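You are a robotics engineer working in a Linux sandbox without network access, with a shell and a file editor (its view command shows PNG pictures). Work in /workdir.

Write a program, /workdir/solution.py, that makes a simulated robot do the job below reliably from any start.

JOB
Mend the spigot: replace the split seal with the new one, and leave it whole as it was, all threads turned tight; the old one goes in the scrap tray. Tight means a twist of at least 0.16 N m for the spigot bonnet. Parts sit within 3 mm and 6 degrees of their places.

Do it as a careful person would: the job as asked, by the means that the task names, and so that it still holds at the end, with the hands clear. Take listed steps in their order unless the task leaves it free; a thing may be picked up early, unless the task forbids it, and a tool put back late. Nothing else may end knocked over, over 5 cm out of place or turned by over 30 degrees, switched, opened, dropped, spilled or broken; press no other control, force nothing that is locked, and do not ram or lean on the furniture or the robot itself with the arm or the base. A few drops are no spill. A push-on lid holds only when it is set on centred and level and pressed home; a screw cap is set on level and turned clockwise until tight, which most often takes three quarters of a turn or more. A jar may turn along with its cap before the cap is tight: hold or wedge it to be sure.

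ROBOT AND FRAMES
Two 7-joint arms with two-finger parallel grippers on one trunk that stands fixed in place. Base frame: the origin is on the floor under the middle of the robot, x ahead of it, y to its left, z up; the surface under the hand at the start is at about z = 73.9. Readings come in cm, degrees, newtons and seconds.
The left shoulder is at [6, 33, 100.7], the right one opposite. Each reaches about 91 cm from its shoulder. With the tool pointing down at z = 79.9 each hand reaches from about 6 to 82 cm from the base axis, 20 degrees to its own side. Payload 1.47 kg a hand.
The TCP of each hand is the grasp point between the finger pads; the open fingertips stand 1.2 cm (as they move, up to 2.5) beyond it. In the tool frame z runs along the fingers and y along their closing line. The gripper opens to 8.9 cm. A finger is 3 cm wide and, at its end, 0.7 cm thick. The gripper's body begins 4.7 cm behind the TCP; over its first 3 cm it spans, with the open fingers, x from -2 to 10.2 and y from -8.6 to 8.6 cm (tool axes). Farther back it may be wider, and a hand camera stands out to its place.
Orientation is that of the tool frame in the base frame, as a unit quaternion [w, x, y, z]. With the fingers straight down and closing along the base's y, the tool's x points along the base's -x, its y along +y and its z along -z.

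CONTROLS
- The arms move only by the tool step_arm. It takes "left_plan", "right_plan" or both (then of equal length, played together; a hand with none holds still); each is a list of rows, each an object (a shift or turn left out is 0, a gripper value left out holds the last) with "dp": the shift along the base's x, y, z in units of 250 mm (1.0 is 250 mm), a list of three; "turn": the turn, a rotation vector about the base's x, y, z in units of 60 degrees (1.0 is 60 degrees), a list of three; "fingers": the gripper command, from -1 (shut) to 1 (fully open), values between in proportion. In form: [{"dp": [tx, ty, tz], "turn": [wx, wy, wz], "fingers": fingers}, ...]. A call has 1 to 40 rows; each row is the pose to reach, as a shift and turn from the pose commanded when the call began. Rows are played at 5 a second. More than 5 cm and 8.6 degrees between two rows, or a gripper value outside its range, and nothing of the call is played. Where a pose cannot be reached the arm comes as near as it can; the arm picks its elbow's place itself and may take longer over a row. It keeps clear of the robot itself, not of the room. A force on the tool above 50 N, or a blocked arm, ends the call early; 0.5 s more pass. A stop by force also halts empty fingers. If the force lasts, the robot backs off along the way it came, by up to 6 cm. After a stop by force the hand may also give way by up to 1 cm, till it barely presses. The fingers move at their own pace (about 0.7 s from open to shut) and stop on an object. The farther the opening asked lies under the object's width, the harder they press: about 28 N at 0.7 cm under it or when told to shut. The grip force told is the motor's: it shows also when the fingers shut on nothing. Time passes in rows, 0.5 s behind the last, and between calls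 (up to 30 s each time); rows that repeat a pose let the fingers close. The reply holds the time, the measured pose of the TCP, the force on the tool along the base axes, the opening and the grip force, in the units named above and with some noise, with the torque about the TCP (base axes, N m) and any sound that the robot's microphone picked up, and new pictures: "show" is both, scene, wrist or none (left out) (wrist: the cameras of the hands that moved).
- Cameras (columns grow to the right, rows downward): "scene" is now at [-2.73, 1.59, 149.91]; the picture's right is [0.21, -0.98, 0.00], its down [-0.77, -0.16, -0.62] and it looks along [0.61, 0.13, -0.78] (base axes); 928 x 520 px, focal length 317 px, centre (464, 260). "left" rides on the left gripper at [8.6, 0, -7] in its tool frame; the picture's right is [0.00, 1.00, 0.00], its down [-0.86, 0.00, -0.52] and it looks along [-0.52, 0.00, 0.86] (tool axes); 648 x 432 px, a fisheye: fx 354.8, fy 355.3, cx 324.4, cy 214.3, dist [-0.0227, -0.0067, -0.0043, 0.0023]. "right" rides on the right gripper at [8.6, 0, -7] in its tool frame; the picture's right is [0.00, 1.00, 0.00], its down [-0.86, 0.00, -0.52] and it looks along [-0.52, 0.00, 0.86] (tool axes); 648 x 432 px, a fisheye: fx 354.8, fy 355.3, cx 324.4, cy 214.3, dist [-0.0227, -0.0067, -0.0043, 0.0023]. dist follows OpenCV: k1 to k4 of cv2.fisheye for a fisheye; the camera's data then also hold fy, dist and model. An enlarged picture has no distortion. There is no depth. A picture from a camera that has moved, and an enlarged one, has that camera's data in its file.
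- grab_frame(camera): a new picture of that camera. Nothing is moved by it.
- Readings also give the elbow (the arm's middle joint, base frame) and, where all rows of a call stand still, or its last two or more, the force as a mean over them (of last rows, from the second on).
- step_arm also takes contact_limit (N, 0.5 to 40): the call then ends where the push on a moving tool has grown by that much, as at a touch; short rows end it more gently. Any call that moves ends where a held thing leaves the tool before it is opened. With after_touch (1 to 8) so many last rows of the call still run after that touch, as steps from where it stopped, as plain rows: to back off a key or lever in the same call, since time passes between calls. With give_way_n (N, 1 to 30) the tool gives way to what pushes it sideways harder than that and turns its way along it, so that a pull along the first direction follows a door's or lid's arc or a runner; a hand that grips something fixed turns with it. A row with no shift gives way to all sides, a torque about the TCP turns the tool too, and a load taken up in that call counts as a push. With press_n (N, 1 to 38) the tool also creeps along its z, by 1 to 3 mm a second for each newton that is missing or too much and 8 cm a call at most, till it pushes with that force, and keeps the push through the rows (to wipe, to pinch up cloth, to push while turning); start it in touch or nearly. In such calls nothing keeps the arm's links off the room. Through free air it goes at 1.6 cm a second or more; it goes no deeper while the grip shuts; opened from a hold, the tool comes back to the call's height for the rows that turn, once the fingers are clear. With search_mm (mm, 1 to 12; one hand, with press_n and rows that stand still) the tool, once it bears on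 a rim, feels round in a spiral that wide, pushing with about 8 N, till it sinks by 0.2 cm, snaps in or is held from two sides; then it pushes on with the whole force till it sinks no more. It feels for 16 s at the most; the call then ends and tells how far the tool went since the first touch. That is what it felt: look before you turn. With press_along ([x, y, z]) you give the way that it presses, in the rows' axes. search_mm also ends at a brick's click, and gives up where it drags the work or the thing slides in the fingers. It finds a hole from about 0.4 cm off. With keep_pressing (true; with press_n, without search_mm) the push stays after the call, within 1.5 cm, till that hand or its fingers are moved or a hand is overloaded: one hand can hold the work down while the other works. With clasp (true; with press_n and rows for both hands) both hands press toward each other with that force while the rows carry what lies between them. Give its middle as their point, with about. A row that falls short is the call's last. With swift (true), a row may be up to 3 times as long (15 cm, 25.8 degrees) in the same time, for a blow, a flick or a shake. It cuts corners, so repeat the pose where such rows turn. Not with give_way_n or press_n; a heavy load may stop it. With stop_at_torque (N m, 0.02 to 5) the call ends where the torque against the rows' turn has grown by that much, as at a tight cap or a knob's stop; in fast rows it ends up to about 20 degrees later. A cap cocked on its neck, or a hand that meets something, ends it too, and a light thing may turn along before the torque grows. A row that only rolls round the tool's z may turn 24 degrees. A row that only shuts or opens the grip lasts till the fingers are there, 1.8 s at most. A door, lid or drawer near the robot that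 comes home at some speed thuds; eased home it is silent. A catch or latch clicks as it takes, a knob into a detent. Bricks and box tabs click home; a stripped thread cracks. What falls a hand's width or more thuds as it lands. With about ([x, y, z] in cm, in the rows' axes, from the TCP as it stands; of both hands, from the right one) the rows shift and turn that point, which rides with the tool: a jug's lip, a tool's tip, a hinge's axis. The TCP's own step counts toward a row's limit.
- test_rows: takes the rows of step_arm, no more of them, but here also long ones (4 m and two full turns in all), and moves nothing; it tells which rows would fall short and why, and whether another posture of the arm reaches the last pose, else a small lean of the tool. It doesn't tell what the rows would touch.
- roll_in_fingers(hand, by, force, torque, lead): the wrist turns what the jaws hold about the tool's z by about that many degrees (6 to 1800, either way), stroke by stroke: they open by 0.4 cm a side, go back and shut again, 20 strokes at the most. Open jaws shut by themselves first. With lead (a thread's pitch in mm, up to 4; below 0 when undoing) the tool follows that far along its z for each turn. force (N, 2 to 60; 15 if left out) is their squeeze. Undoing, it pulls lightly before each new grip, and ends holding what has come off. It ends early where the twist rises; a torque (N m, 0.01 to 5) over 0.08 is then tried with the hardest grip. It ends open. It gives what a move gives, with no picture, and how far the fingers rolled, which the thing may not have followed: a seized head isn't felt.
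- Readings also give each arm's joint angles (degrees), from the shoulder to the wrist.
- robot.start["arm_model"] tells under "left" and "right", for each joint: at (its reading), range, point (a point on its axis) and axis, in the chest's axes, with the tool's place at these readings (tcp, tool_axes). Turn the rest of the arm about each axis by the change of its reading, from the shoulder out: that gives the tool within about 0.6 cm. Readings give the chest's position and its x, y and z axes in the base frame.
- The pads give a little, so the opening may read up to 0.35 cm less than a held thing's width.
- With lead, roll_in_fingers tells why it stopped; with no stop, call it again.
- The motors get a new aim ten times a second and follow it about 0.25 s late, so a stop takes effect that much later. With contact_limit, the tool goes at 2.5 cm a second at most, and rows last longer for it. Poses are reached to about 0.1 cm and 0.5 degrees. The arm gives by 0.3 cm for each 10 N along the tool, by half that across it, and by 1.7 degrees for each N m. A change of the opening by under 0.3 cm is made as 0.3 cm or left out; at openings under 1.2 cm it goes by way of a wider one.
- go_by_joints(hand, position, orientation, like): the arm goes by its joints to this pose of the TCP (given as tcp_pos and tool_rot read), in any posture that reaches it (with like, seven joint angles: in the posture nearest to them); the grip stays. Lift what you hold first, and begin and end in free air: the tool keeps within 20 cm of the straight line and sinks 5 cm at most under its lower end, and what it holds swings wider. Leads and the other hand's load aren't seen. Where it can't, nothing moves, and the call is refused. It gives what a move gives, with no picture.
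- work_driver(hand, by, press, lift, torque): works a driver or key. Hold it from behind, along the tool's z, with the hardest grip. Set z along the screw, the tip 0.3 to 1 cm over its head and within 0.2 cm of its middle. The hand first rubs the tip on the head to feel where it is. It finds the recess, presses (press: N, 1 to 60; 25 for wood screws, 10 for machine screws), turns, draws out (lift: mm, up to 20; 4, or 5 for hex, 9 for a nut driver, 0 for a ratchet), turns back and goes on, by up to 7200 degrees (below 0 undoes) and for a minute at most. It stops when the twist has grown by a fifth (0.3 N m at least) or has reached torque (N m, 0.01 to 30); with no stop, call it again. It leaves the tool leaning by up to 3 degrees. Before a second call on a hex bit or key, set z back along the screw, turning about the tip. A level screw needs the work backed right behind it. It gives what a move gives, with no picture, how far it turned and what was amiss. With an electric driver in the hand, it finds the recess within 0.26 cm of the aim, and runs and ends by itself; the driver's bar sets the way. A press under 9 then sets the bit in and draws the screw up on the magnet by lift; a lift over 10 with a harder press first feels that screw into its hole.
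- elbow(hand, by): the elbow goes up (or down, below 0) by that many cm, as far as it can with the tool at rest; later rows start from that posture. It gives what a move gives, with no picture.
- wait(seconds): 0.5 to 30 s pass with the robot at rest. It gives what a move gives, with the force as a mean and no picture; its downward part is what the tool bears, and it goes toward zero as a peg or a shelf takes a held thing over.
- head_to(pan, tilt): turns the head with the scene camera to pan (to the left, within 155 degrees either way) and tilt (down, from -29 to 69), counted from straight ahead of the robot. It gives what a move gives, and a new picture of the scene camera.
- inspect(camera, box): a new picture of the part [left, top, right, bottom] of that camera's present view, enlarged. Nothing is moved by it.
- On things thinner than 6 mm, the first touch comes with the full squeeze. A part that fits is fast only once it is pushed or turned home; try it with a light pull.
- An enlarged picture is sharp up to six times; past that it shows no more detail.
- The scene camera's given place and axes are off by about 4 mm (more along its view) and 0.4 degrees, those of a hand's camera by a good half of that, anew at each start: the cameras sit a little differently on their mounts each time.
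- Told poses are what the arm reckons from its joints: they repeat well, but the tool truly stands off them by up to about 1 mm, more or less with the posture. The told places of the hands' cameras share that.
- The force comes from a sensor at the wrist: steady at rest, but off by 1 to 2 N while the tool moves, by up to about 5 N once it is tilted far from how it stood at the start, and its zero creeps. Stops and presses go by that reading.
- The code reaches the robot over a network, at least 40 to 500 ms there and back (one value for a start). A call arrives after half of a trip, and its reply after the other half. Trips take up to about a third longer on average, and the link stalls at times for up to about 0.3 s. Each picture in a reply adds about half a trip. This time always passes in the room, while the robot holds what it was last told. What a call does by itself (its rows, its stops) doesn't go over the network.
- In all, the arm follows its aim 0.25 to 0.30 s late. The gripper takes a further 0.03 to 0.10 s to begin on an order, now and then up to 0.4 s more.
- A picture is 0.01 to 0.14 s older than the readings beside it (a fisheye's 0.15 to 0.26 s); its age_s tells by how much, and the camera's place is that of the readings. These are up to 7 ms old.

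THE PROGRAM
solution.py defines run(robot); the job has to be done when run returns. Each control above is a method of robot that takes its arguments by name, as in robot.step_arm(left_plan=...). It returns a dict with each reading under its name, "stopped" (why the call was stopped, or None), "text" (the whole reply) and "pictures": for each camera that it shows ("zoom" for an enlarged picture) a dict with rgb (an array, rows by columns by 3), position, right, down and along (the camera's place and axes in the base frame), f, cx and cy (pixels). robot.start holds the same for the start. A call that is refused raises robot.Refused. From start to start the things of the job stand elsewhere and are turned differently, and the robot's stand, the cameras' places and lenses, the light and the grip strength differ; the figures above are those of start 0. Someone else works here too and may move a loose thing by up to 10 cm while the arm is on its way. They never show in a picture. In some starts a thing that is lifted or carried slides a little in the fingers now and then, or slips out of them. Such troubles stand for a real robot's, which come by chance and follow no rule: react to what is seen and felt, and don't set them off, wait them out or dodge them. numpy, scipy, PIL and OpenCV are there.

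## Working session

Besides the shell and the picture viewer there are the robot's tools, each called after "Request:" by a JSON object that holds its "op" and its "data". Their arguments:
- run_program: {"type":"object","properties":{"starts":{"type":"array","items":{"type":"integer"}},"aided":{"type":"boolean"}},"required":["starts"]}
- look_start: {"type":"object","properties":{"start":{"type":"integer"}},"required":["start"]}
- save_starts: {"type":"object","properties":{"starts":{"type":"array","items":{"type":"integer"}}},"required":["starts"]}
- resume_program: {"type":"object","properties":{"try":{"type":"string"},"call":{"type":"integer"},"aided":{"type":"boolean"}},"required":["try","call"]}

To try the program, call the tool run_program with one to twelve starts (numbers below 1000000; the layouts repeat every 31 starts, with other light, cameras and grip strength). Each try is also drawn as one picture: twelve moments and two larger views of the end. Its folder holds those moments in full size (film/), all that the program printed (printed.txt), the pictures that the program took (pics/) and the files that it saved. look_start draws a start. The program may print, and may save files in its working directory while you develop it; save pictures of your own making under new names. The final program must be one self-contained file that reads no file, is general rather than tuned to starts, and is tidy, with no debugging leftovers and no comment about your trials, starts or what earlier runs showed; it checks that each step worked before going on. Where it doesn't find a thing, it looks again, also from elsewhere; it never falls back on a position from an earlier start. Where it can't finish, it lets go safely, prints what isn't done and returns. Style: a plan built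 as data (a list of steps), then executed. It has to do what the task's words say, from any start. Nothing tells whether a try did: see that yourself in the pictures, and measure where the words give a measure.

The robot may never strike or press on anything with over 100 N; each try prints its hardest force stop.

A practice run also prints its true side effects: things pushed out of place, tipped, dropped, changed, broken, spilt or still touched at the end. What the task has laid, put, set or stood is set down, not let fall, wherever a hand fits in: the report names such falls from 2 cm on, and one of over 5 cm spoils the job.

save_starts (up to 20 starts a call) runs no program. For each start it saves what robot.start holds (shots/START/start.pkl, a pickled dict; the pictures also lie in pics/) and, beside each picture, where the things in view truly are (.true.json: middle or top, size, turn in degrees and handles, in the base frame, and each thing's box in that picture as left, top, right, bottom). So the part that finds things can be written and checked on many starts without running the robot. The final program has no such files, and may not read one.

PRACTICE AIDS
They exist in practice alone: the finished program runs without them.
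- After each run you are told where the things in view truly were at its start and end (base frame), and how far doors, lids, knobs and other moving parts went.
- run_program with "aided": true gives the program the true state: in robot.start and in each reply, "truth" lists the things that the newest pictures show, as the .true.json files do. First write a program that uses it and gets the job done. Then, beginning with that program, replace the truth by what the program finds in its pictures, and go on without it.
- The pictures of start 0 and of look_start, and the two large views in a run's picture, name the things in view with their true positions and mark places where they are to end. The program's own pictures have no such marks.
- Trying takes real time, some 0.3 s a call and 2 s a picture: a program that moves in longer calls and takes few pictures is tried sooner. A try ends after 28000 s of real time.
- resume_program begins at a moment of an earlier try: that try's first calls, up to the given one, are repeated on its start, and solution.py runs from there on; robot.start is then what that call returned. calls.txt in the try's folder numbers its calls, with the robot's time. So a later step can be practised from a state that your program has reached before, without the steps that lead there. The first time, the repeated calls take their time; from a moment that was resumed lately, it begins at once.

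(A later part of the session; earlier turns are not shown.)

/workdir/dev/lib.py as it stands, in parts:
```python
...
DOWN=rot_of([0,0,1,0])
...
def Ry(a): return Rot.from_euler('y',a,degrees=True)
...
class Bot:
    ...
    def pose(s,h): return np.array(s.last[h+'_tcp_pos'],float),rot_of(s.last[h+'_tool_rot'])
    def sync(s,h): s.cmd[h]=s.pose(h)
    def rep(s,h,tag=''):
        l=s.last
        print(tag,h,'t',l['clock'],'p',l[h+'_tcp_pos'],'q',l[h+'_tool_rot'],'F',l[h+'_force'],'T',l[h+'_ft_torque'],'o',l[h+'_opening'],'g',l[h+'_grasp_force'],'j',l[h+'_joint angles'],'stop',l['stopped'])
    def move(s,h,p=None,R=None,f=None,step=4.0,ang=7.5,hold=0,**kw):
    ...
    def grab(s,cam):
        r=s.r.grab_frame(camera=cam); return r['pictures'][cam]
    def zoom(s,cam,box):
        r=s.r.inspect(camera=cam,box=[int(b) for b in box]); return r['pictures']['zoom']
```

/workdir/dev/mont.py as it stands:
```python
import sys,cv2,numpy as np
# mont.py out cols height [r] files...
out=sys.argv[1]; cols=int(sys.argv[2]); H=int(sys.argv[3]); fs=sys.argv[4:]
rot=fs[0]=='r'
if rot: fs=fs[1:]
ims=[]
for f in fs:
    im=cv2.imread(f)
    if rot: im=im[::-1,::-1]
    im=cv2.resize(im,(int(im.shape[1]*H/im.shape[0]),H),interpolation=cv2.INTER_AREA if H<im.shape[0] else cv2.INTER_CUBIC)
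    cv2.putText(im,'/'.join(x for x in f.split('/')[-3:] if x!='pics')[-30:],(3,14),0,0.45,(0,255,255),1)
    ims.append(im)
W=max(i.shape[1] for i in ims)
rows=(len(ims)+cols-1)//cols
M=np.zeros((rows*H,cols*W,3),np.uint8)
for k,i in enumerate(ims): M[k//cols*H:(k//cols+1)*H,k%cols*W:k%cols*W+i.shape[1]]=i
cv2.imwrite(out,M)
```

View /tmp/a.png

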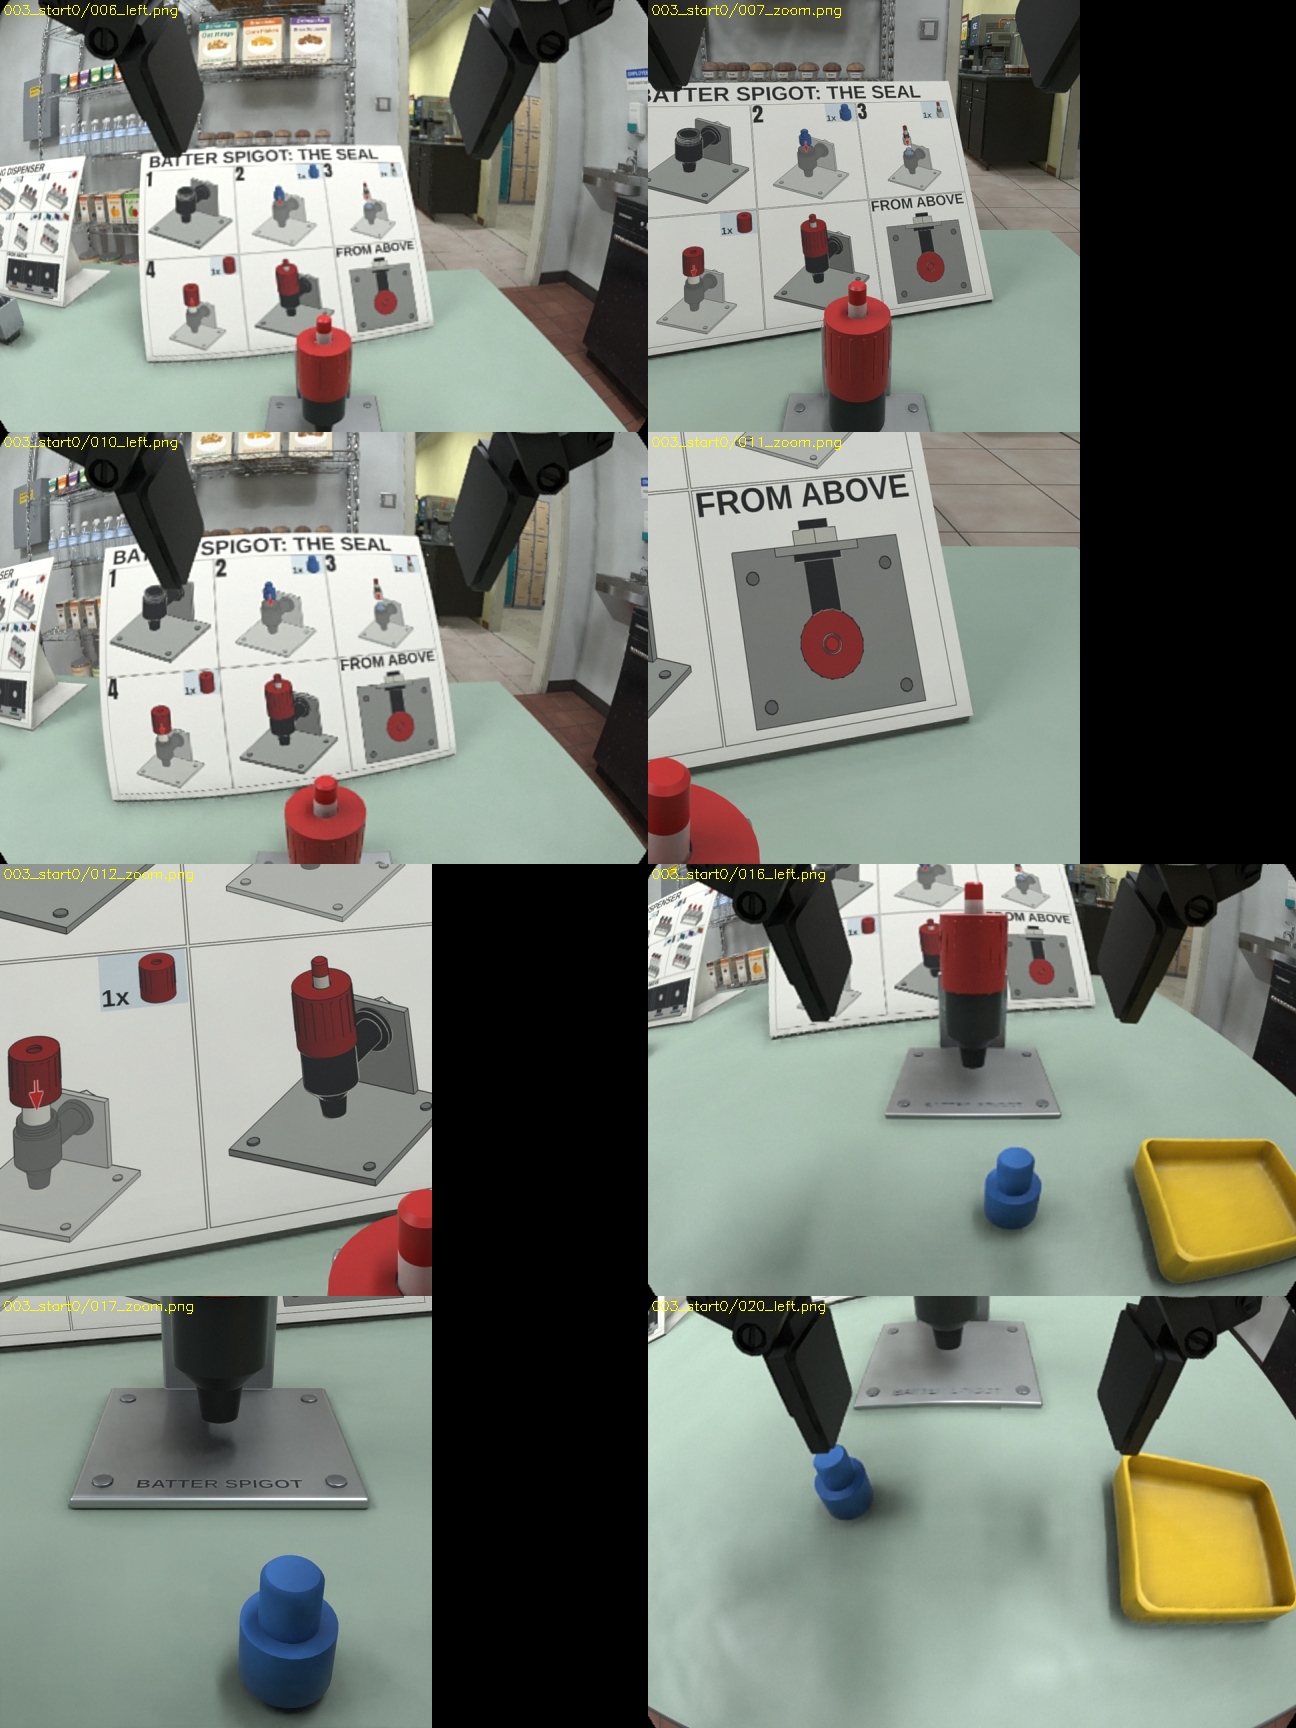

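View /workdir/runs/003_start0/pics/004_zoom.png

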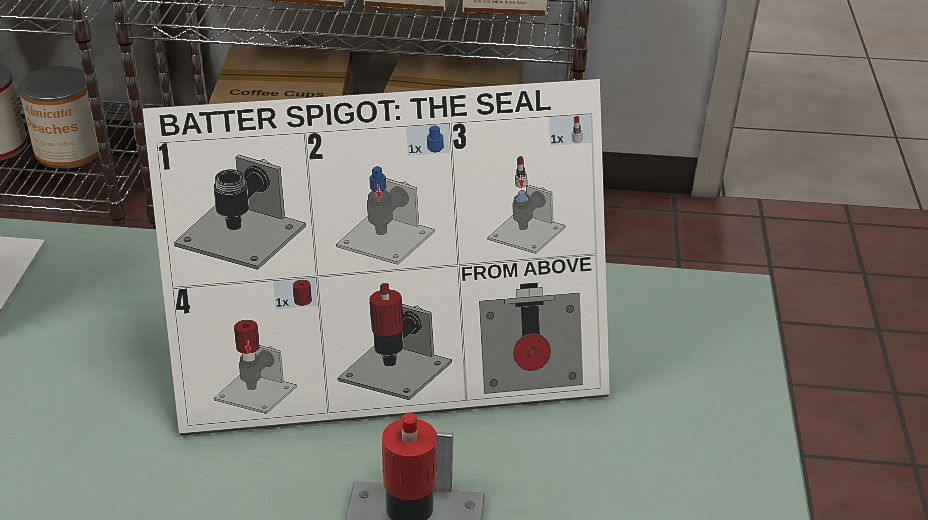

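```bash
cd /workdir; cat > dev/e2.py <<'E'
def tr(r):
    for t in r.get('truth',[]) or []:
        if t['name'] in('scrap',): continue
        print('    T',t['name'],t.get('centre'),t.get('size'),t.get('yaw'),t.get('tilt'),t.get('foot_top_z'))
def run(robot):
    b=Bot(robot)
    print(robot.start.get('truth'))
    b.move('right',[30,-35,112]); b.rep('right')
    b.move('left',[65,10,95],DOWN,hold=1); b.rep('left')
    p=b.grab('left')
    b.move('left',[65,10,85.3],DOWN,hold=1,step=2,show='wrist'); b.rep('left')
    b.move('left',f=-0.2,hold=4,show='wrist'); b.rep('left')
    r=robot.roll_in_fingers(hand='left',by=-720,force=30,lead=-3); b.last=r; print(r['text']); print(r.keys()); b.sync('left')
    r=robot.grab_frame(camera='left'); tr(r)
    b.zoom('left',[224,100,424,330])
E
cat dev/lib.py dev/e2.py > solution.py
```

```text
(no output)
```

Request:
{"op": "run_program", "data": {"starts": [0], "aided": true}}

```text
start 0: the program ran to its end; ended at 73 s after 8 calls; force stops 0; side effects: none; picture: runs/004_start0/film.png
truly, at the start (base frame, cm): new seal middle [52.5, 8.3, 75.9], turned -60.0 degrees; spigot stem middle [65.0, 10.0, 85.9], turned -90.0 degrees; spigot bonnet middle [65.0, 10.0, 84.4], turned -90.0 degrees; scrap top [50.7, -4.1, 74.4], turned 83.0 degrees; scrap tray middle [50.7, -4.1, 75.1], turned 83.0 degrees
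truly, at the end (base frame, cm): new seal middle [52.5, 8.3, 75.9], turned -60.0 degrees; spigot stem middle [65.0, 10.0, 85.9], turned -90.0 degrees; spigot bonnet middle [65.0, 10.0, 85.0], turned -89.0 degrees; scrap top [50.7, -4.1, 74.4], turned 83.0 degrees; scrap tray middle [50.7, -4.1, 75.1], turned 83.0 degrees; spigot leaflet middle [90.3, 15.7, 87.3], turned -75.0 degrees
.0}, {'name': 'scrap tray', 'centre': [50.7, -4.1, 75.1], 'size': [11.0, 8.5, 2.2], 'yaw': 83.0, 'tilt': 0, 'foot_top_z': [74.0, 76.2]}]
 right t 2.3 p [30.0, -34.97, 111.96] q [0.0, 0.001, 1.0, 0.002] F [-0.2, 0.3, -0.1] T [-0.04, -0.04, 0.0] o 8.87 g 0.2 j [33.6, -49.5, -20.3, 127.5, -15.4, 99.7, -162.5] stop None
 left t 5.3 p [65.02, 10.04, 95.03] q [0.0, 0.001, 1.0, 0.0] F [0.0, 0.1, -0.1] T [-0.01, -0.01, 0.0] o 8.87 g 0.0 j [37.8, 36.1, -24.7, 72.4, 14.8, 74.7, -166.7] stop None
 left t 7.8 p [64.97, 10.05, 85.31] q [-0.001, 0.0, 1.0, 0.0] F [0.1, 0.0, 0.1] T [0.0, 0.01, -0.01] o 8.87 g 0.1 j [37.0, 40.1, -21.6, 81.7, 15.7, 61.2, -167.6] stop None
 left t 10.2 p [64.97, 9.99, 85.38] q [-0.001, 0.001, 1.0, -0.001] F [-1.5, -2.0, 0.6] T [0.03, 0.02, 0.0] o 4.41 g 27.5 j [37.0, 40.1, -21.6, 81.6, 15.8, 61.4, -167.7] stop None
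clock: 72.1
left_tcp_pos: [64.96, 9.97, 85.91]
left_tool_rot: [-0.004, 1.0, -0.003, -0.003]
left_force: [0.0, 0.5, 0.5]
left_mean force: [-0.02, 0.57, 0.46]
left_ft_torque: [-0.08, 0.0, 0.01]
left_opening: 6.48
left_grasp_force: 0.1
left_joint angles: [33.5, 39.2, -16.6, 80.9, 11.5, 62.0, 14.7]
left_elbow: [25.49, 21.89, 120.2]
right_tcp_pos: [30.0, -34.95, 111.97]
right_tool_rot: [0.0, 0.001, 1.0, 0.0]
right_force: [-0.3, 0.2, 0.2]
right_mean force: [-0.11, 0.21, 0.26]
right_ft_torque: [-0.04, -0.04, -0.01]
right_opening: 8.87
right_grasp_force: 0.0
right_joint angles: [33.6, -49.4, -20.2, 127.5, -15.4, 99.7, -162.4]
right_elbow: [-8.91, -45.0, 123.5]
chest position: [0.01, 0.01, 100.72]
chest axes: [[1.0, 0.0, 0.0], [0.0, 1.0, 0.0], [0.0, 0.0, 1.0]]
head pan, tilt: [12.0, 51.5]
fingers rolled: -720.0
strokes: 6
dict_keys(['stopped', 'text', 'clock', 'left_tcp_pos', 'left_tool_rot', 'left_force', 'left_mean force', 'left_ft_torque', 'left_opening', 'left_grasp_force', 'left_joint angles', 'left_elbow', 'right_tcp_pos', 'right_tool_rot', 'right_force', 'right_mean force', 'right_ft_torque', 'right_opening', 'right_grasp_force', 'right_joint angles', 'right_elbow', 'chest position', 'chest axes', 'head pan, tilt', 'fingers rolled', 'strokes', 'truth', 'pictures'])
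    T new seal [52.5, 8.3, 75.9] [2.6, 2.6, 3.8] -60.0 0 [74.0, 77.8]
    T spigot stem [65.0, 10.0, 85.9] [2.4, 2.4, 6.2] -90.0 0 [82.8, 89.0]
    T spigot bonnet [65.0, 10.0, 85.0] [4.4, 4.4, 5.0] -89.0 0 [82.5, 87.5]
    T scrap tray [50.7, -4.1, 75.1] [11.0, 8.5, 2.2] 83.0 0 [74.0, 76.2]
    T spigot leaflet [90.3, 15.7, 87.3] [42.0, 19.3, 26.5] -75.0 0 [74.0, 100.5]
```

```bash
cd /workdir; cat >> dev/lib.py <<'E'
def tr(r):
    for t in r.get('truth',[]) or []:
        if t['name'] in('scrap','spigot leaflet'): continue
        print('    T',t['name'],t.get('centre'),t.get('size'),t.get('yaw'),t.get('tilt'),t.get('foot_top_z'))
def short(r):
    print('  |',' ; '.join(l for l in r['text'].split('\n') if not l.startswith(('right','chest','head','left_elbow'))))
E
cat > dev/e3.py <<'E'
def run(robot):
    b=Bot(robot)
    r=robot.roll_in_fingers(hand='left',by=-720,force=30,lead=-3); b.last=r; short(r); b.sync('left')
    r=robot.grab_frame(camera='left'); tr(r)
    b.zoom('left',[224,100,424,330])
E
cat dev/lib.py dev/e3.py > solution.py; P=runs/004_start0/pics; ls $P; python3 dev/mont.py /tmp/a.png 3 432 r $(ls $P/*left.png $P/*zoom.png | grep -v 000_)
```

```text
000_left.json
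000_left.png
000_right.json
000_right.png
000_scene.json
000_scene.png
004_left.json
004_left.png
005_left.json
005_left.png
006_left.json
006_left.png
009_left.json
009_left.png
010_zoom.json
010_zoom.png
```

Request:
{"op": "resume_program", "data": {"try": "004_start0", "call": 8, "aided": true}}

```text
start 0: the program ran to its end; ended at 111 s after 3 calls; force stops 0; side effects: bt bonnet is still touched; picture: runs/005_start0/film.png
truly, at the start (base frame, cm): new seal middle [52.5, 8.3, 75.9], turned -60.0 degrees; spigot stem middle [65.0, 10.0, 85.9], turned -90.0 degrees; spigot bonnet middle [65.0, 10.0, 84.4], turned -90.0 degrees; scrap top [50.7, -4.1, 74.4], turned 83.0 degrees; scrap tray middle [50.7, -4.1, 75.1], turned 83.0 degrees
truly, at the end (base frame, cm): new seal middle [52.5, 8.3, 75.9], turned -60.0 degrees; spigot stem middle [65.0, 10.0, 85.9], turned -90.0 degrees; spigot bonnet middle [65.0, 10.0, 85.9], turned 71.0 degrees; scrap top [50.7, -4.1, 74.4], turned 83.0 degrees; scrap tray middle [50.7, -4.1, 75.1], turned 83.0 degrees; spigot leaflet middle [90.3, 15.7, 87.3], turned -75.0 degrees
  | clock: 110.0 ; left_tcp_pos: [64.99, 9.98, 86.93] ; left_tool_rot: [-0.003, 0.176, 0.984, -0.001] ; left_force: [0.3, 0.8, 0.1] ; left_ft_torque: [-0.12, 0.05, 0.01] ; left_opening: 4.41 ; left_grasp_force: 27.8 ; left_joint angles: [45.6, 42.5, -34.8, 79.6, 25.1, 65.9, 167.2] ; fingers rolled: -520.0 ; strokes: 4 ; stopped: it has come off its thread and is still held
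    T new seal [52.5, 8.3, 75.9] [2.6, 2.6, 3.8] -60.0 0 [74.0, 77.8]
    T spigot stem [65.0, 10.0, 85.9] [2.4, 2.4, 6.2] -90.0 0 [82.8, 89.0]
    T spigot bonnet [65.0, 10.0, 86.0] [4.4, 4.4, 5.0] 71.0 1 [83.4, 88.5]
    T scrap tray [50.7, -4.1, 75.1] [11.0, 8.5, 2.2] 83.0 0 [74.0, 76.2]
```

View /tmp/a.png

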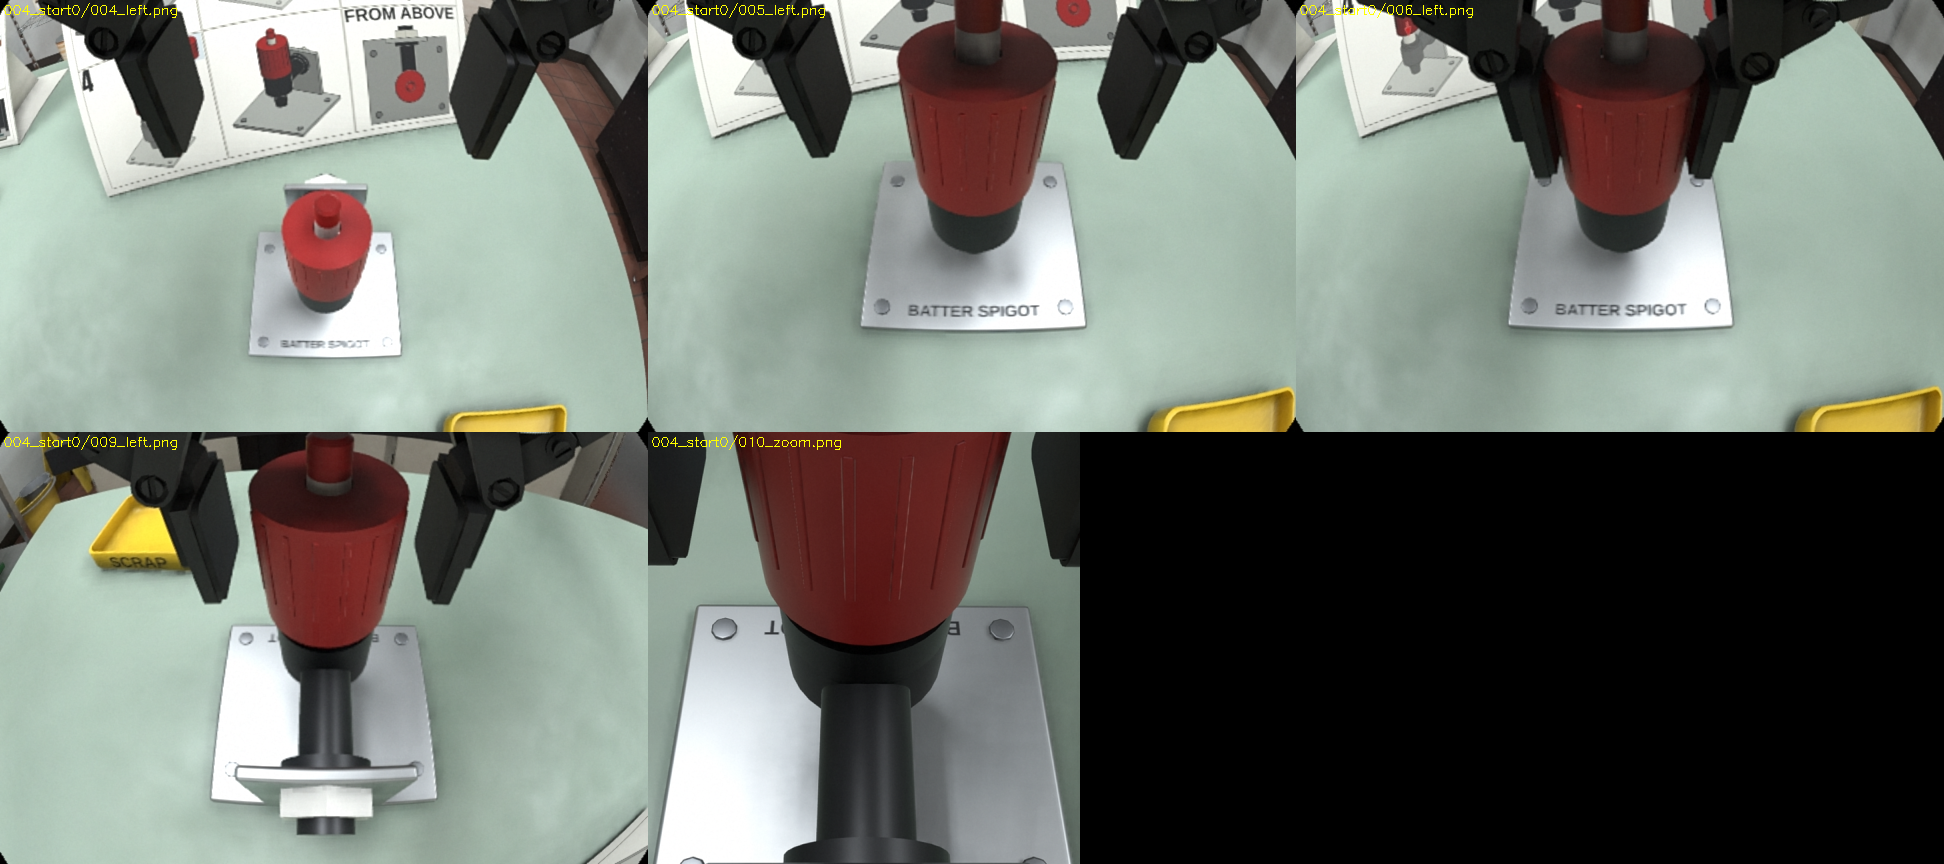

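```bash
cd /workdir; cat > dev/e4.py <<'E'
def run(robot):
    b=Bot(robot)
    p,R=b.pose('left')
    b.move('left',p+[0,0,7.5],step=1.0,show='wrist'); b.rep('left'); tr(b.last)
    b.move('left',[53,22,92],DOWN,show='wrist'); b.rep('left'); tr(b.last)
    b.move('left',[53,22,78.5],DOWN,show='wrist'); b.rep('left'); tr(b.last)
    b.move('left',[53,22,76.5],DOWN,step=0.2,contact_limit=4,show='wrist'); b.rep('left'); tr(b.last)
    b.move('left',f=1,hold=3); b.rep('left')
    b.move('left',[53,22,92],DOWN,show='wrist'); b.rep('left'); tr(b.last)
    b.move('left',[56,10,92],Ry(-30)*DOWN,hold=1,show='wrist'); b.rep('left'); tr(b.last)
    b.zoom('left',[224,60,424,290])
    b.move('left',[65,10,96],DOWN,hold=1,show='wrist'); b.rep('left'); tr(b.last)
    b.move('left',[65,10,87.5],DOWN,hold=1,show='wrist'); b.rep('left'); tr(b.last)
    b.move('left',f=-1,hold=5,show='wrist'); b.rep('left')
    for k in range(4):
        b.move('left',[65,10,87.5+0.4*(k+1)],DOWN,hold=2,step=0.2); b.rep('left')
    b.move('left',[65,10,93],DOWN,hold=1,step=0.5,show='wrist'); b.rep('left'); tr(b.last)
    b.zoom('left',[224,100,424,400])
E
cat dev/lib.py dev/e4.py > solution.py
```

```text
(no output)
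```

Request:
{"op": "resume_program", "data": {"try": "005_start0", "call": 11, "aided": true}}

```text
start 0: the program ran to its end; ended at 145 s after 17 calls; force stops 0; side effects: bt stem is still touched; picture: runs/006_start0/film.png
truly, at the start (base frame, cm): new seal middle [52.5, 8.3, 75.9], turned -60.0 degrees; spigot stem middle [65.0, 10.0, 85.9], turned -90.0 degrees; spigot bonnet middle [65.0, 10.0, 84.4], turned -90.0 degrees; scrap top [50.7, -4.1, 74.4], turned 83.0 degrees; scrap tray middle [50.7, -4.1, 75.1], turned 83.0 degrees
truly, at the end (base frame, cm): new seal middle [52.5, 8.3, 75.9], turned -60.0 degrees; spigot stem middle [65.0, 10.1, 91.4], turned -90.0 degrees; spigot bonnet middle [53.1, 22.0, 76.5], turned 92.0 degrees; split seal middle [65.0, 10.0, 82.5], turned -90.0 degrees; scrap top [50.7, -4.1, 74.4], turned 83.0 degrees; spigot leaflet middle [90.3, 15.7, 87.3], turned -75.0 degrees; scrap tray middle [50.7, -4.1, 75.1], turned 83.0 degrees
ft t 129.9 p [64.91, 10.02, 95.98] q [-0.002, 0.0, 1.0, 0.003] F [0.1, 0.5, 0.4] T [-0.08, 0.02, 0.0] o 8.87 g 0.1 j [60.9, 59.4, -79.6, 67.5, 57.7, 93.1, 175.4] stop None
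    T new seal [52.5, 8.3, 75.9] [2.6, 2.6, 3.8] -60.0 0 [74.0, 77.8]
    T spigot stem [65.0, 10.0, 85.9] [2.4, 2.4, 6.2] -90.0 0 [82.8, 89.0]
    T spigot bonnet [53.1, 22.0, 76.5] [4.4, 4.4, 5.0] 92.0 0 [74.0, 78.9]
    T split seal [65.0, 10.0, 82.5] [2.6, 2.6, 3.8] -90.0 0 [80.6, 84.4]
    T scrap tray [50.7, -4.1, 75.1] [11.0, 8.5, 2.2] 83.0 0 [74.0, 76.2]
 left t 131.6 p [64.95, 10.09, 87.48] q [-0.002, 0.0, 1.0, 0.002] F [0.2, 0.6, 0.4] T [-0.09, 0.04, 0.0] o 8.87 g 0.1 j [64.0, 64.7, -76.6, 76.4, 61.9, 84.3, 172.1] stop None
    T new seal [52.5, 8.3, 75.9] [2.6, 2.6, 3.8] -60.0 0 [74.0, 77.8]
    T spigot stem [65.0, 10.0, 85.9] [2.4, 2.4, 6.2] -90.0 0 [82.8, 89.0]
    T spigot bonnet [53.1, 22.0, 76.5] [4.4, 4.4, 5.0] 92.0 0 [74.0, 78.9]
    T split seal [65.0, 10.0, 82.5] [2.6, 2.6, 3.8] -90.0 0 [80.6, 84.4]
    T scrap tray [50.7, -4.1, 75.1] [11.0, 8.5, 2.2] 83.0 0 [74.0, 76.2]
 left t 134.8 p [64.95, 10.09, 87.49] q [-0.002, 0.0, 1.0, 0.002] F [0.3, 0.2, 0.3] T [-0.13, 0.02, -0.01] o 1.84 g 28.1 j [64.0, 64.7, -76.6, 76.4, 61.9, 84.2, 172.1] stop None
 left t 136.8 p [64.95, 10.09, 87.9] q [-0.002, 0.0, 1.0, 0.002] F [0.0, 0.5, 0.2] T [-0.08, 0.0, 0.01] o 1.84 g 27.5 j [63.9, 64.4, -76.8, 76.1, 61.6, 84.6, 172.2] stop None
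 left t 138.4 p [64.91, 10.07, 88.27] q [-0.002, 0.0, 1.0, 0.002] F [0.1, 0.6, 0.1] T [-0.1, 0.0, 0.0] o 1.81 g 28.1 j [63.9, 64.1, -76.9, 75.9, 61.4, 84.9, 172.4] stop None
 left t 140.2 p [64.91, 10.09, 88.69] q [-0.002, 0.0, 1.0, 0.002] F [0.1, 0.7, 0.0] T [-0.11, 0.0, -0.01] o 1.81 g 28.0 j [63.8, 63.8, -77.1, 75.7, 61.1, 85.3, 172.5] stop None
 left t 141.8 p [64.91, 10.11, 89.05] q [-0.002, 0.0, 1.0, 0.002] F [0.1, 0.7, -0.1] T [-0.11, 0.01, 0.0] o 1.81 g 27.7 j [63.8, 63.5, -77.2, 75.4, 60.8, 85.6, 172.6] stop None
 left t 144.5 p [64.96, 10.07, 92.97] q [-0.002, 0.0, 1.0, 0.002] F [0.2, 0.7, 0.1] T [-0.09, 0.03, 0.01] o 1.81 g 27.3 j [62.3, 60.6, -78.1, 71.5, 58.3, 89.3, 174.2] stop None
    T new seal [52.5, 8.3, 75.9] [2.6, 2.6, 3.8] -60.0 0 [74.0, 77.8]
    T spigot stem [65.0, 10.1, 91.4] [2.4, 2.4, 6.2] -90.0 1 [88.3, 94.5]
    T spigot bonnet [53.1, 22.0, 76.5] [4.4, 4.4, 5.0] 92.0 0 [74.0, 78.9]
    T split seal [65.0, 10.0, 82.5] [2.6, 2.6, 3.8] -90.0 0 [80.6, 84.4]
    T scrap tray [50.7, -4.1, 75.1] [11.0, 8.5, 2.2] 83.0 0 [74.0, 76.2]
```

```bash
cd /workdir; grep -v "scrap tray\|new seal" runs/006_start0/printed.txt | head -30; P=runs/006_start0/pics; ls $P; python3 dev/mont.py /tmp/a.png 3 400 r $(ls $P/*left.png $P/*zoom.png | grep -v 000_ | tail -12)
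```

```text
 left t 113.3 p [65.0, 10.03, 94.42] q [-0.003, 0.176, 0.984, -0.001] F [0.2, 0.3, -0.6] T [-0.05, 0.04, 0.01] o 4.41 g 27.5 j [44.7, 39.0, -36.0, 72.4, 22.6, 75.8, 169.0] stop None
    T spigot stem [65.0, 10.0, 85.9] [2.4, 2.4, 6.2] -90.0 0 [82.8, 89.0]
    T spigot bonnet [65.0, 10.0, 93.5] [4.4, 4.4, 5.0] 71.0 1 [90.9, 96.0]
    T split seal [65.0, 10.0, 82.5] [2.6, 2.6, 3.8] -90.0 0 [80.6, 84.4]
 left t 116.0 p [53.12, 21.91, 91.97] q [0.002, 0.0, 1.0, -0.001] F [0.3, 0.9, 0.3] T [-0.14, 0.06, 0.0] o 4.41 g 27.9 j [85.2, 21.5, -78.1, 117.6, 24.6, 59.9, 175.1] stop None
    T spigot stem [65.0, 10.0, 85.9] [2.4, 2.4, 6.2] -90.0 0 [82.8, 89.0]
    T spigot bonnet [53.1, 21.9, 91.0] [4.4, 4.4, 5.0] 92.0 0 [88.6, 93.5]
    T portion wheel [47.2, 63.0, 76.1] [4.6, 4.8, 4.1] -90.0 0 [74.0, 78.1]
    T dispenser knob [58.9, 63.9, 76.2] [3.3, 8.7, 3.3] -90.0 0 [74.6, 77.9]
 left t 118.0 p [53.09, 22.0, 78.46] q [0.002, 0.0, 1.0, -0.002] F [0.1, 0.6, 0.0] T [-0.1, 0.02, 0.0] o 4.41 g 27.8 j [71.4, 37.7, -61.0, 122.5, 46.8, 47.4, 160.9] stop None
    T spigot stem [65.0, 10.0, 85.9] [2.4, 2.4, 6.2] -90.0 0 [82.8, 89.0]
    T spigot bonnet [53.1, 22.1, 77.6] [4.4, 4.4, 5.0] 92.0 0 [75.1, 80.0]
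    T portion wheel [47.2, 63.0, 76.1] [4.6, 4.8, 4.1] -90.0 0 [74.0, 78.1]
    T dispenser knob [58.9, 63.9, 76.2] [3.3, 8.7, 3.3] -90.0 0 [74.6, 77.9]
    T granola name card [65.5, 63.9, 76.1] [5.6, 0.4, 3.4] -90.0 0 [74.4, 77.8]
STOP left t 120.5 p [53.1, 21.92, 77.4] q [0.002, 0.0, 1.0, -0.002] F [-0.1, 0.7, 1.0] T [-0.11, 0.04, 0.0] o 4.41 g 27.4 j [70.2, 38.8, -59.2, 122.4, 48.2, 46.4, 160.2] stop stopped in row 8 (left hand): the force on the tool changed by as much as was asked; the commanded pose now lies on the row's line, as far along as the tool got
 left t 120.5 p [53.1, 21.92, 77.4] q [0.002, 0.0, 1.0, -0.002] F [-0.1, 0.7, 1.0] T [-0.11, 0.04, 0.0] o 4.41 g 27.4 j [70.2, 38.8, -59.2, 122.4, 48.2, 46.4, 160.2] stop stopped in row 8 (left hand): the force on the tool changed by as much as was asked; the commanded pose now lies on the row's line, as far along as the tool got
    T spigot stem [65.0, 10.0, 85.9] [2.4, 2.4, 6.2] -90.0 0 [82.8, 89.0]
    T spigot bonnet [53.1, 22.0, 76.5] [4.4, 4.4, 5.0] 92.0 0 [74.0, 79.0]
    T portion wheel [47.2, 63.0, 76.1] [4.6, 4.8, 4.1] -90.0 0 [74.0, 78.1]
    T dispenser knob [58.9, 63.9, 76.2] [3.3, 8.7, 3.3] -90.0 0 [74.6, 77.9]
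    T granola name card [65.5, 63.9, 76.1] [5.6, 0.4, 3.4] -90.0 0 [74.4, 77.8]
 left t 123.7 p [53.01, 21.98, 77.41] q [0.002, 0.0, 1.0, -0.002] F [0.2, 0.7, 0.5] T [-0.11, 0.03, 0.01] o 8.87 g 0.1 j [70.3, 38.6, -59.3, 122.6, 48.2, 46.2, 160.1] stop None
 left t 125.3 p [52.92, 22.1, 91.95] q [0.0, -0.001, 1.0, 0.001] F [0.5, 0.6, 0.4] T [-0.08, 0.08, 0.01] o 8.87 g 0.1 j [88.7, 33.2, -86.1, 116.8, 36.6, 65.8, 166.5] stop None
    T spigot stem [65.0, 10.0, 85.9] [2.4, 2.4, 6.2] -90.0 0 [82.8, 89.0]
    T spigot bonnet [53.1, 22.0, 76.5] [4.4, 4.4, 5.0] 92.0 0 [74.0, 78.9]
    T portion wheel [47.2, 63.0, 76.1] [4.6, 4.8, 4.1] -90.0 0 [74.0, 78.1]
    T dispenser knob [58.9, 63.9, 76.2] [3.3, 8.7, 3.3] -90.0 0 [74.6, 77.9]
 left t 127.3 p [55.91, 10.12, 92.03] q [0.255, -0.003, 0.967, 0.002] F [0.5, 0.6, 0.1] T [-0.09, 0.08, -0.05] o 8.87 g 0.0 j [109.1, 45.9, -86.4, 125.9, 58.4, 34.2, 170.3] stop None
    T spigot stem [65.0, 10.0, 85.9] [2.4, 2.4, 6.2] -90.0 0 [82.8, 89.0]
016_zoom.json
016_zoom.png
017_left.json
017_left.png
018_left.json
018_left.png
020_left.json
020_left.png
021_left.json
021_left.png
024_left.json
024_left.png
025_left.json
025_left.png
026_zoom.json
026_zoom.png
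027_left.json
027_left.png
028_left.json
028_left.png
030_left.json
030_left.png
036_left.json
036_left.png
037_zoom.json
037_zoom.png
```

View /tmp/a.png

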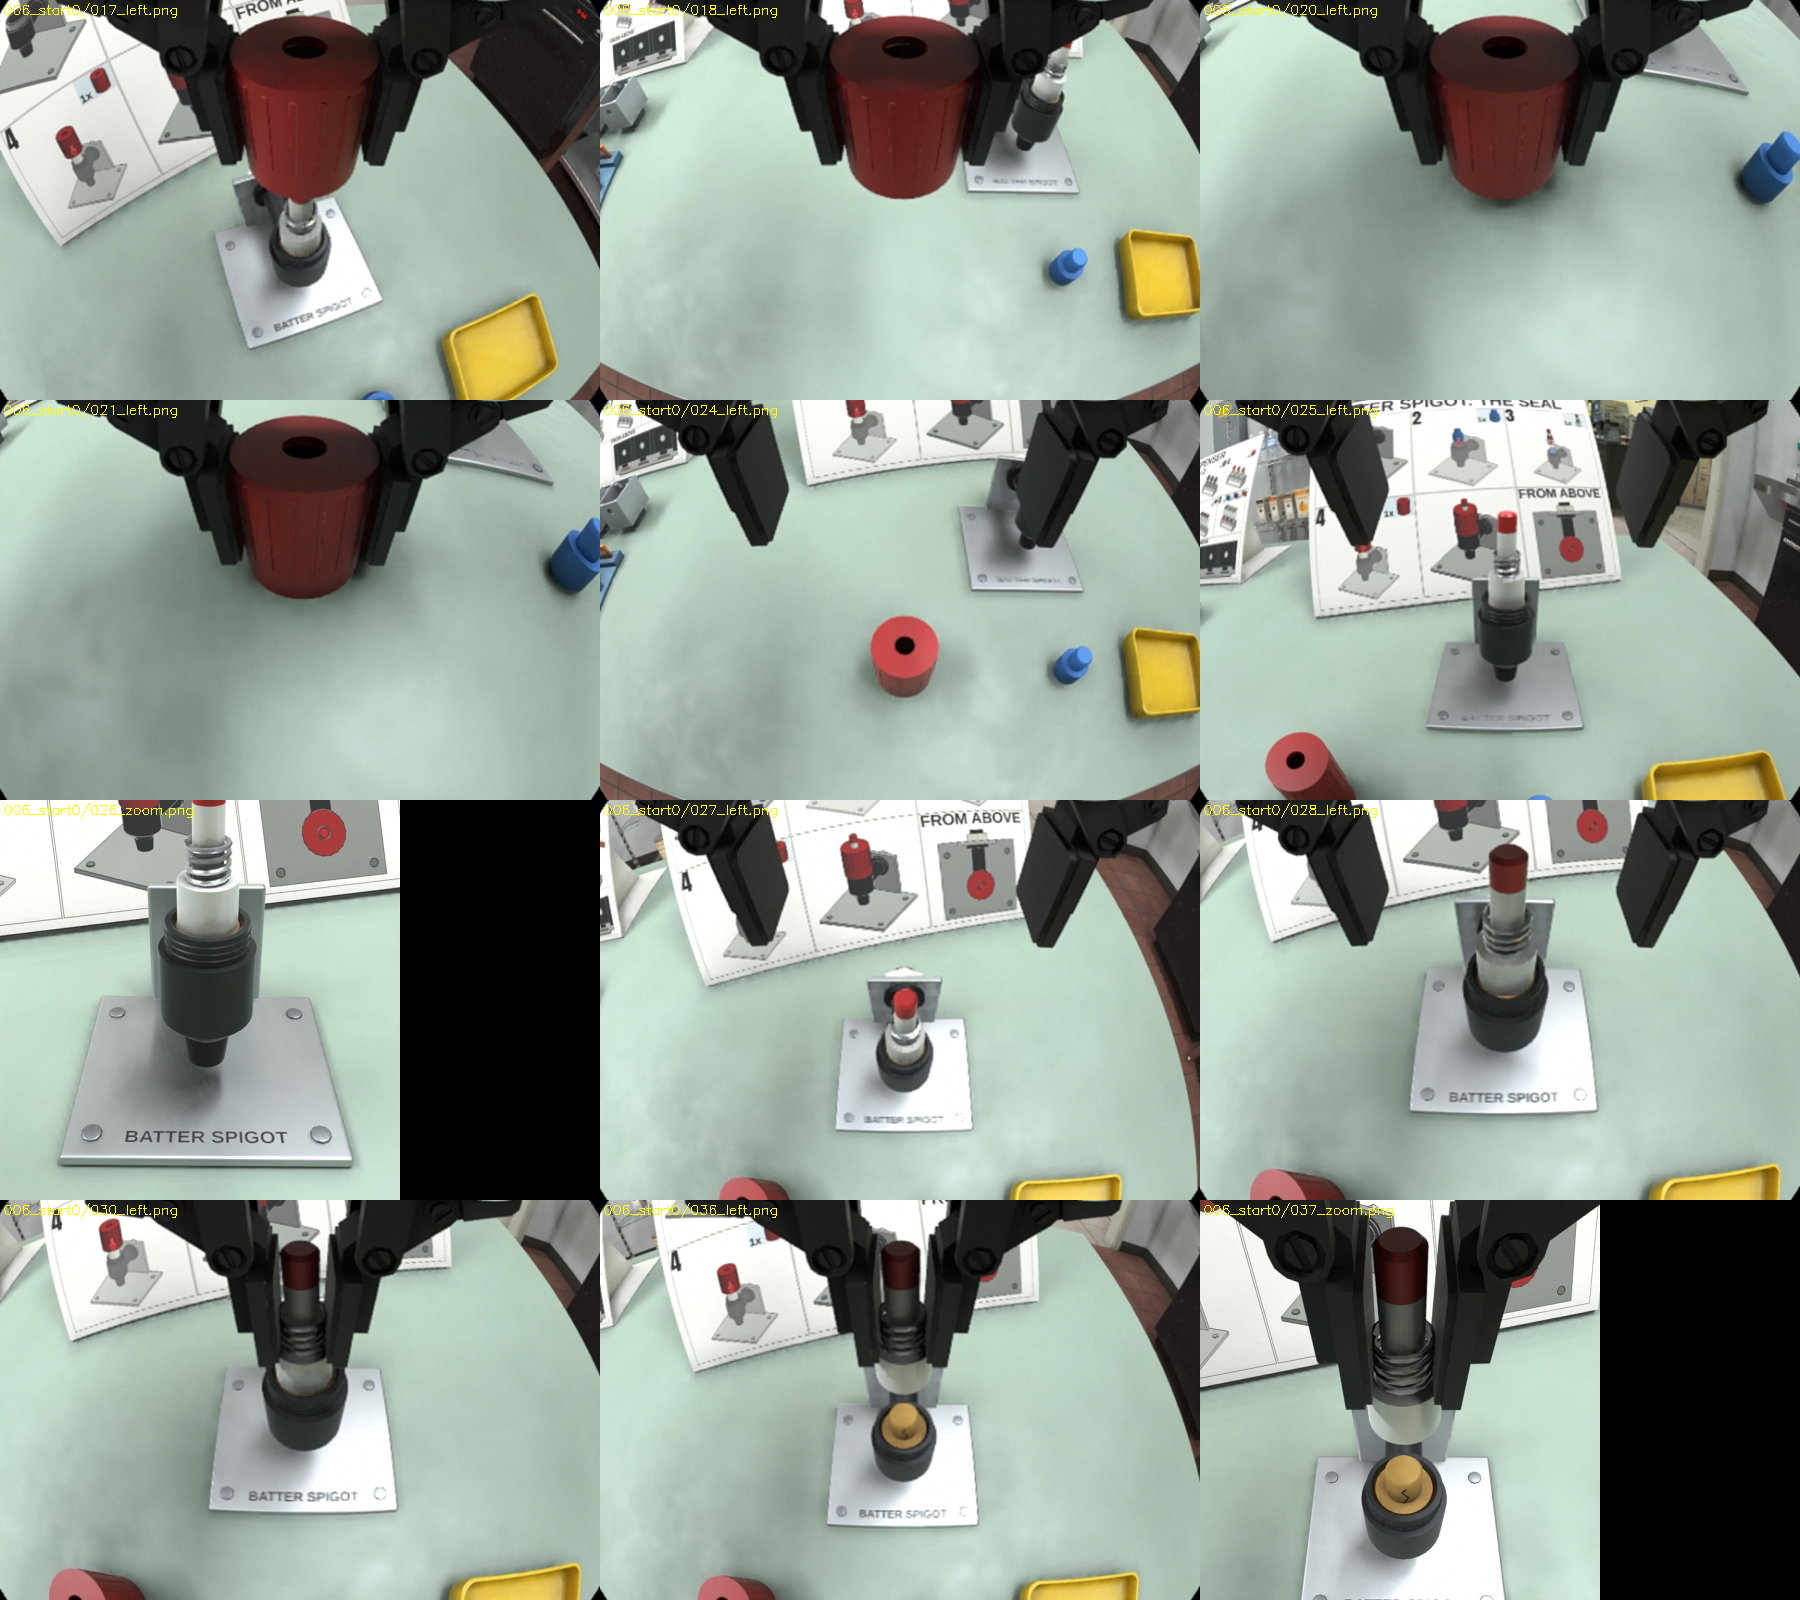

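```bash
cd /workdir; python3 dev/mont.py /tmp/a.png 4 270 $(for s in $(seq 0 15); do echo shots/$s/pics/000_scene.png; done); python3 dev/mont.py /tmp/b.png 5 250 r $(for s in $(seq 11 30); do echo shots/$s/pics/000_left.png; done)
```

```text
(no output)
```

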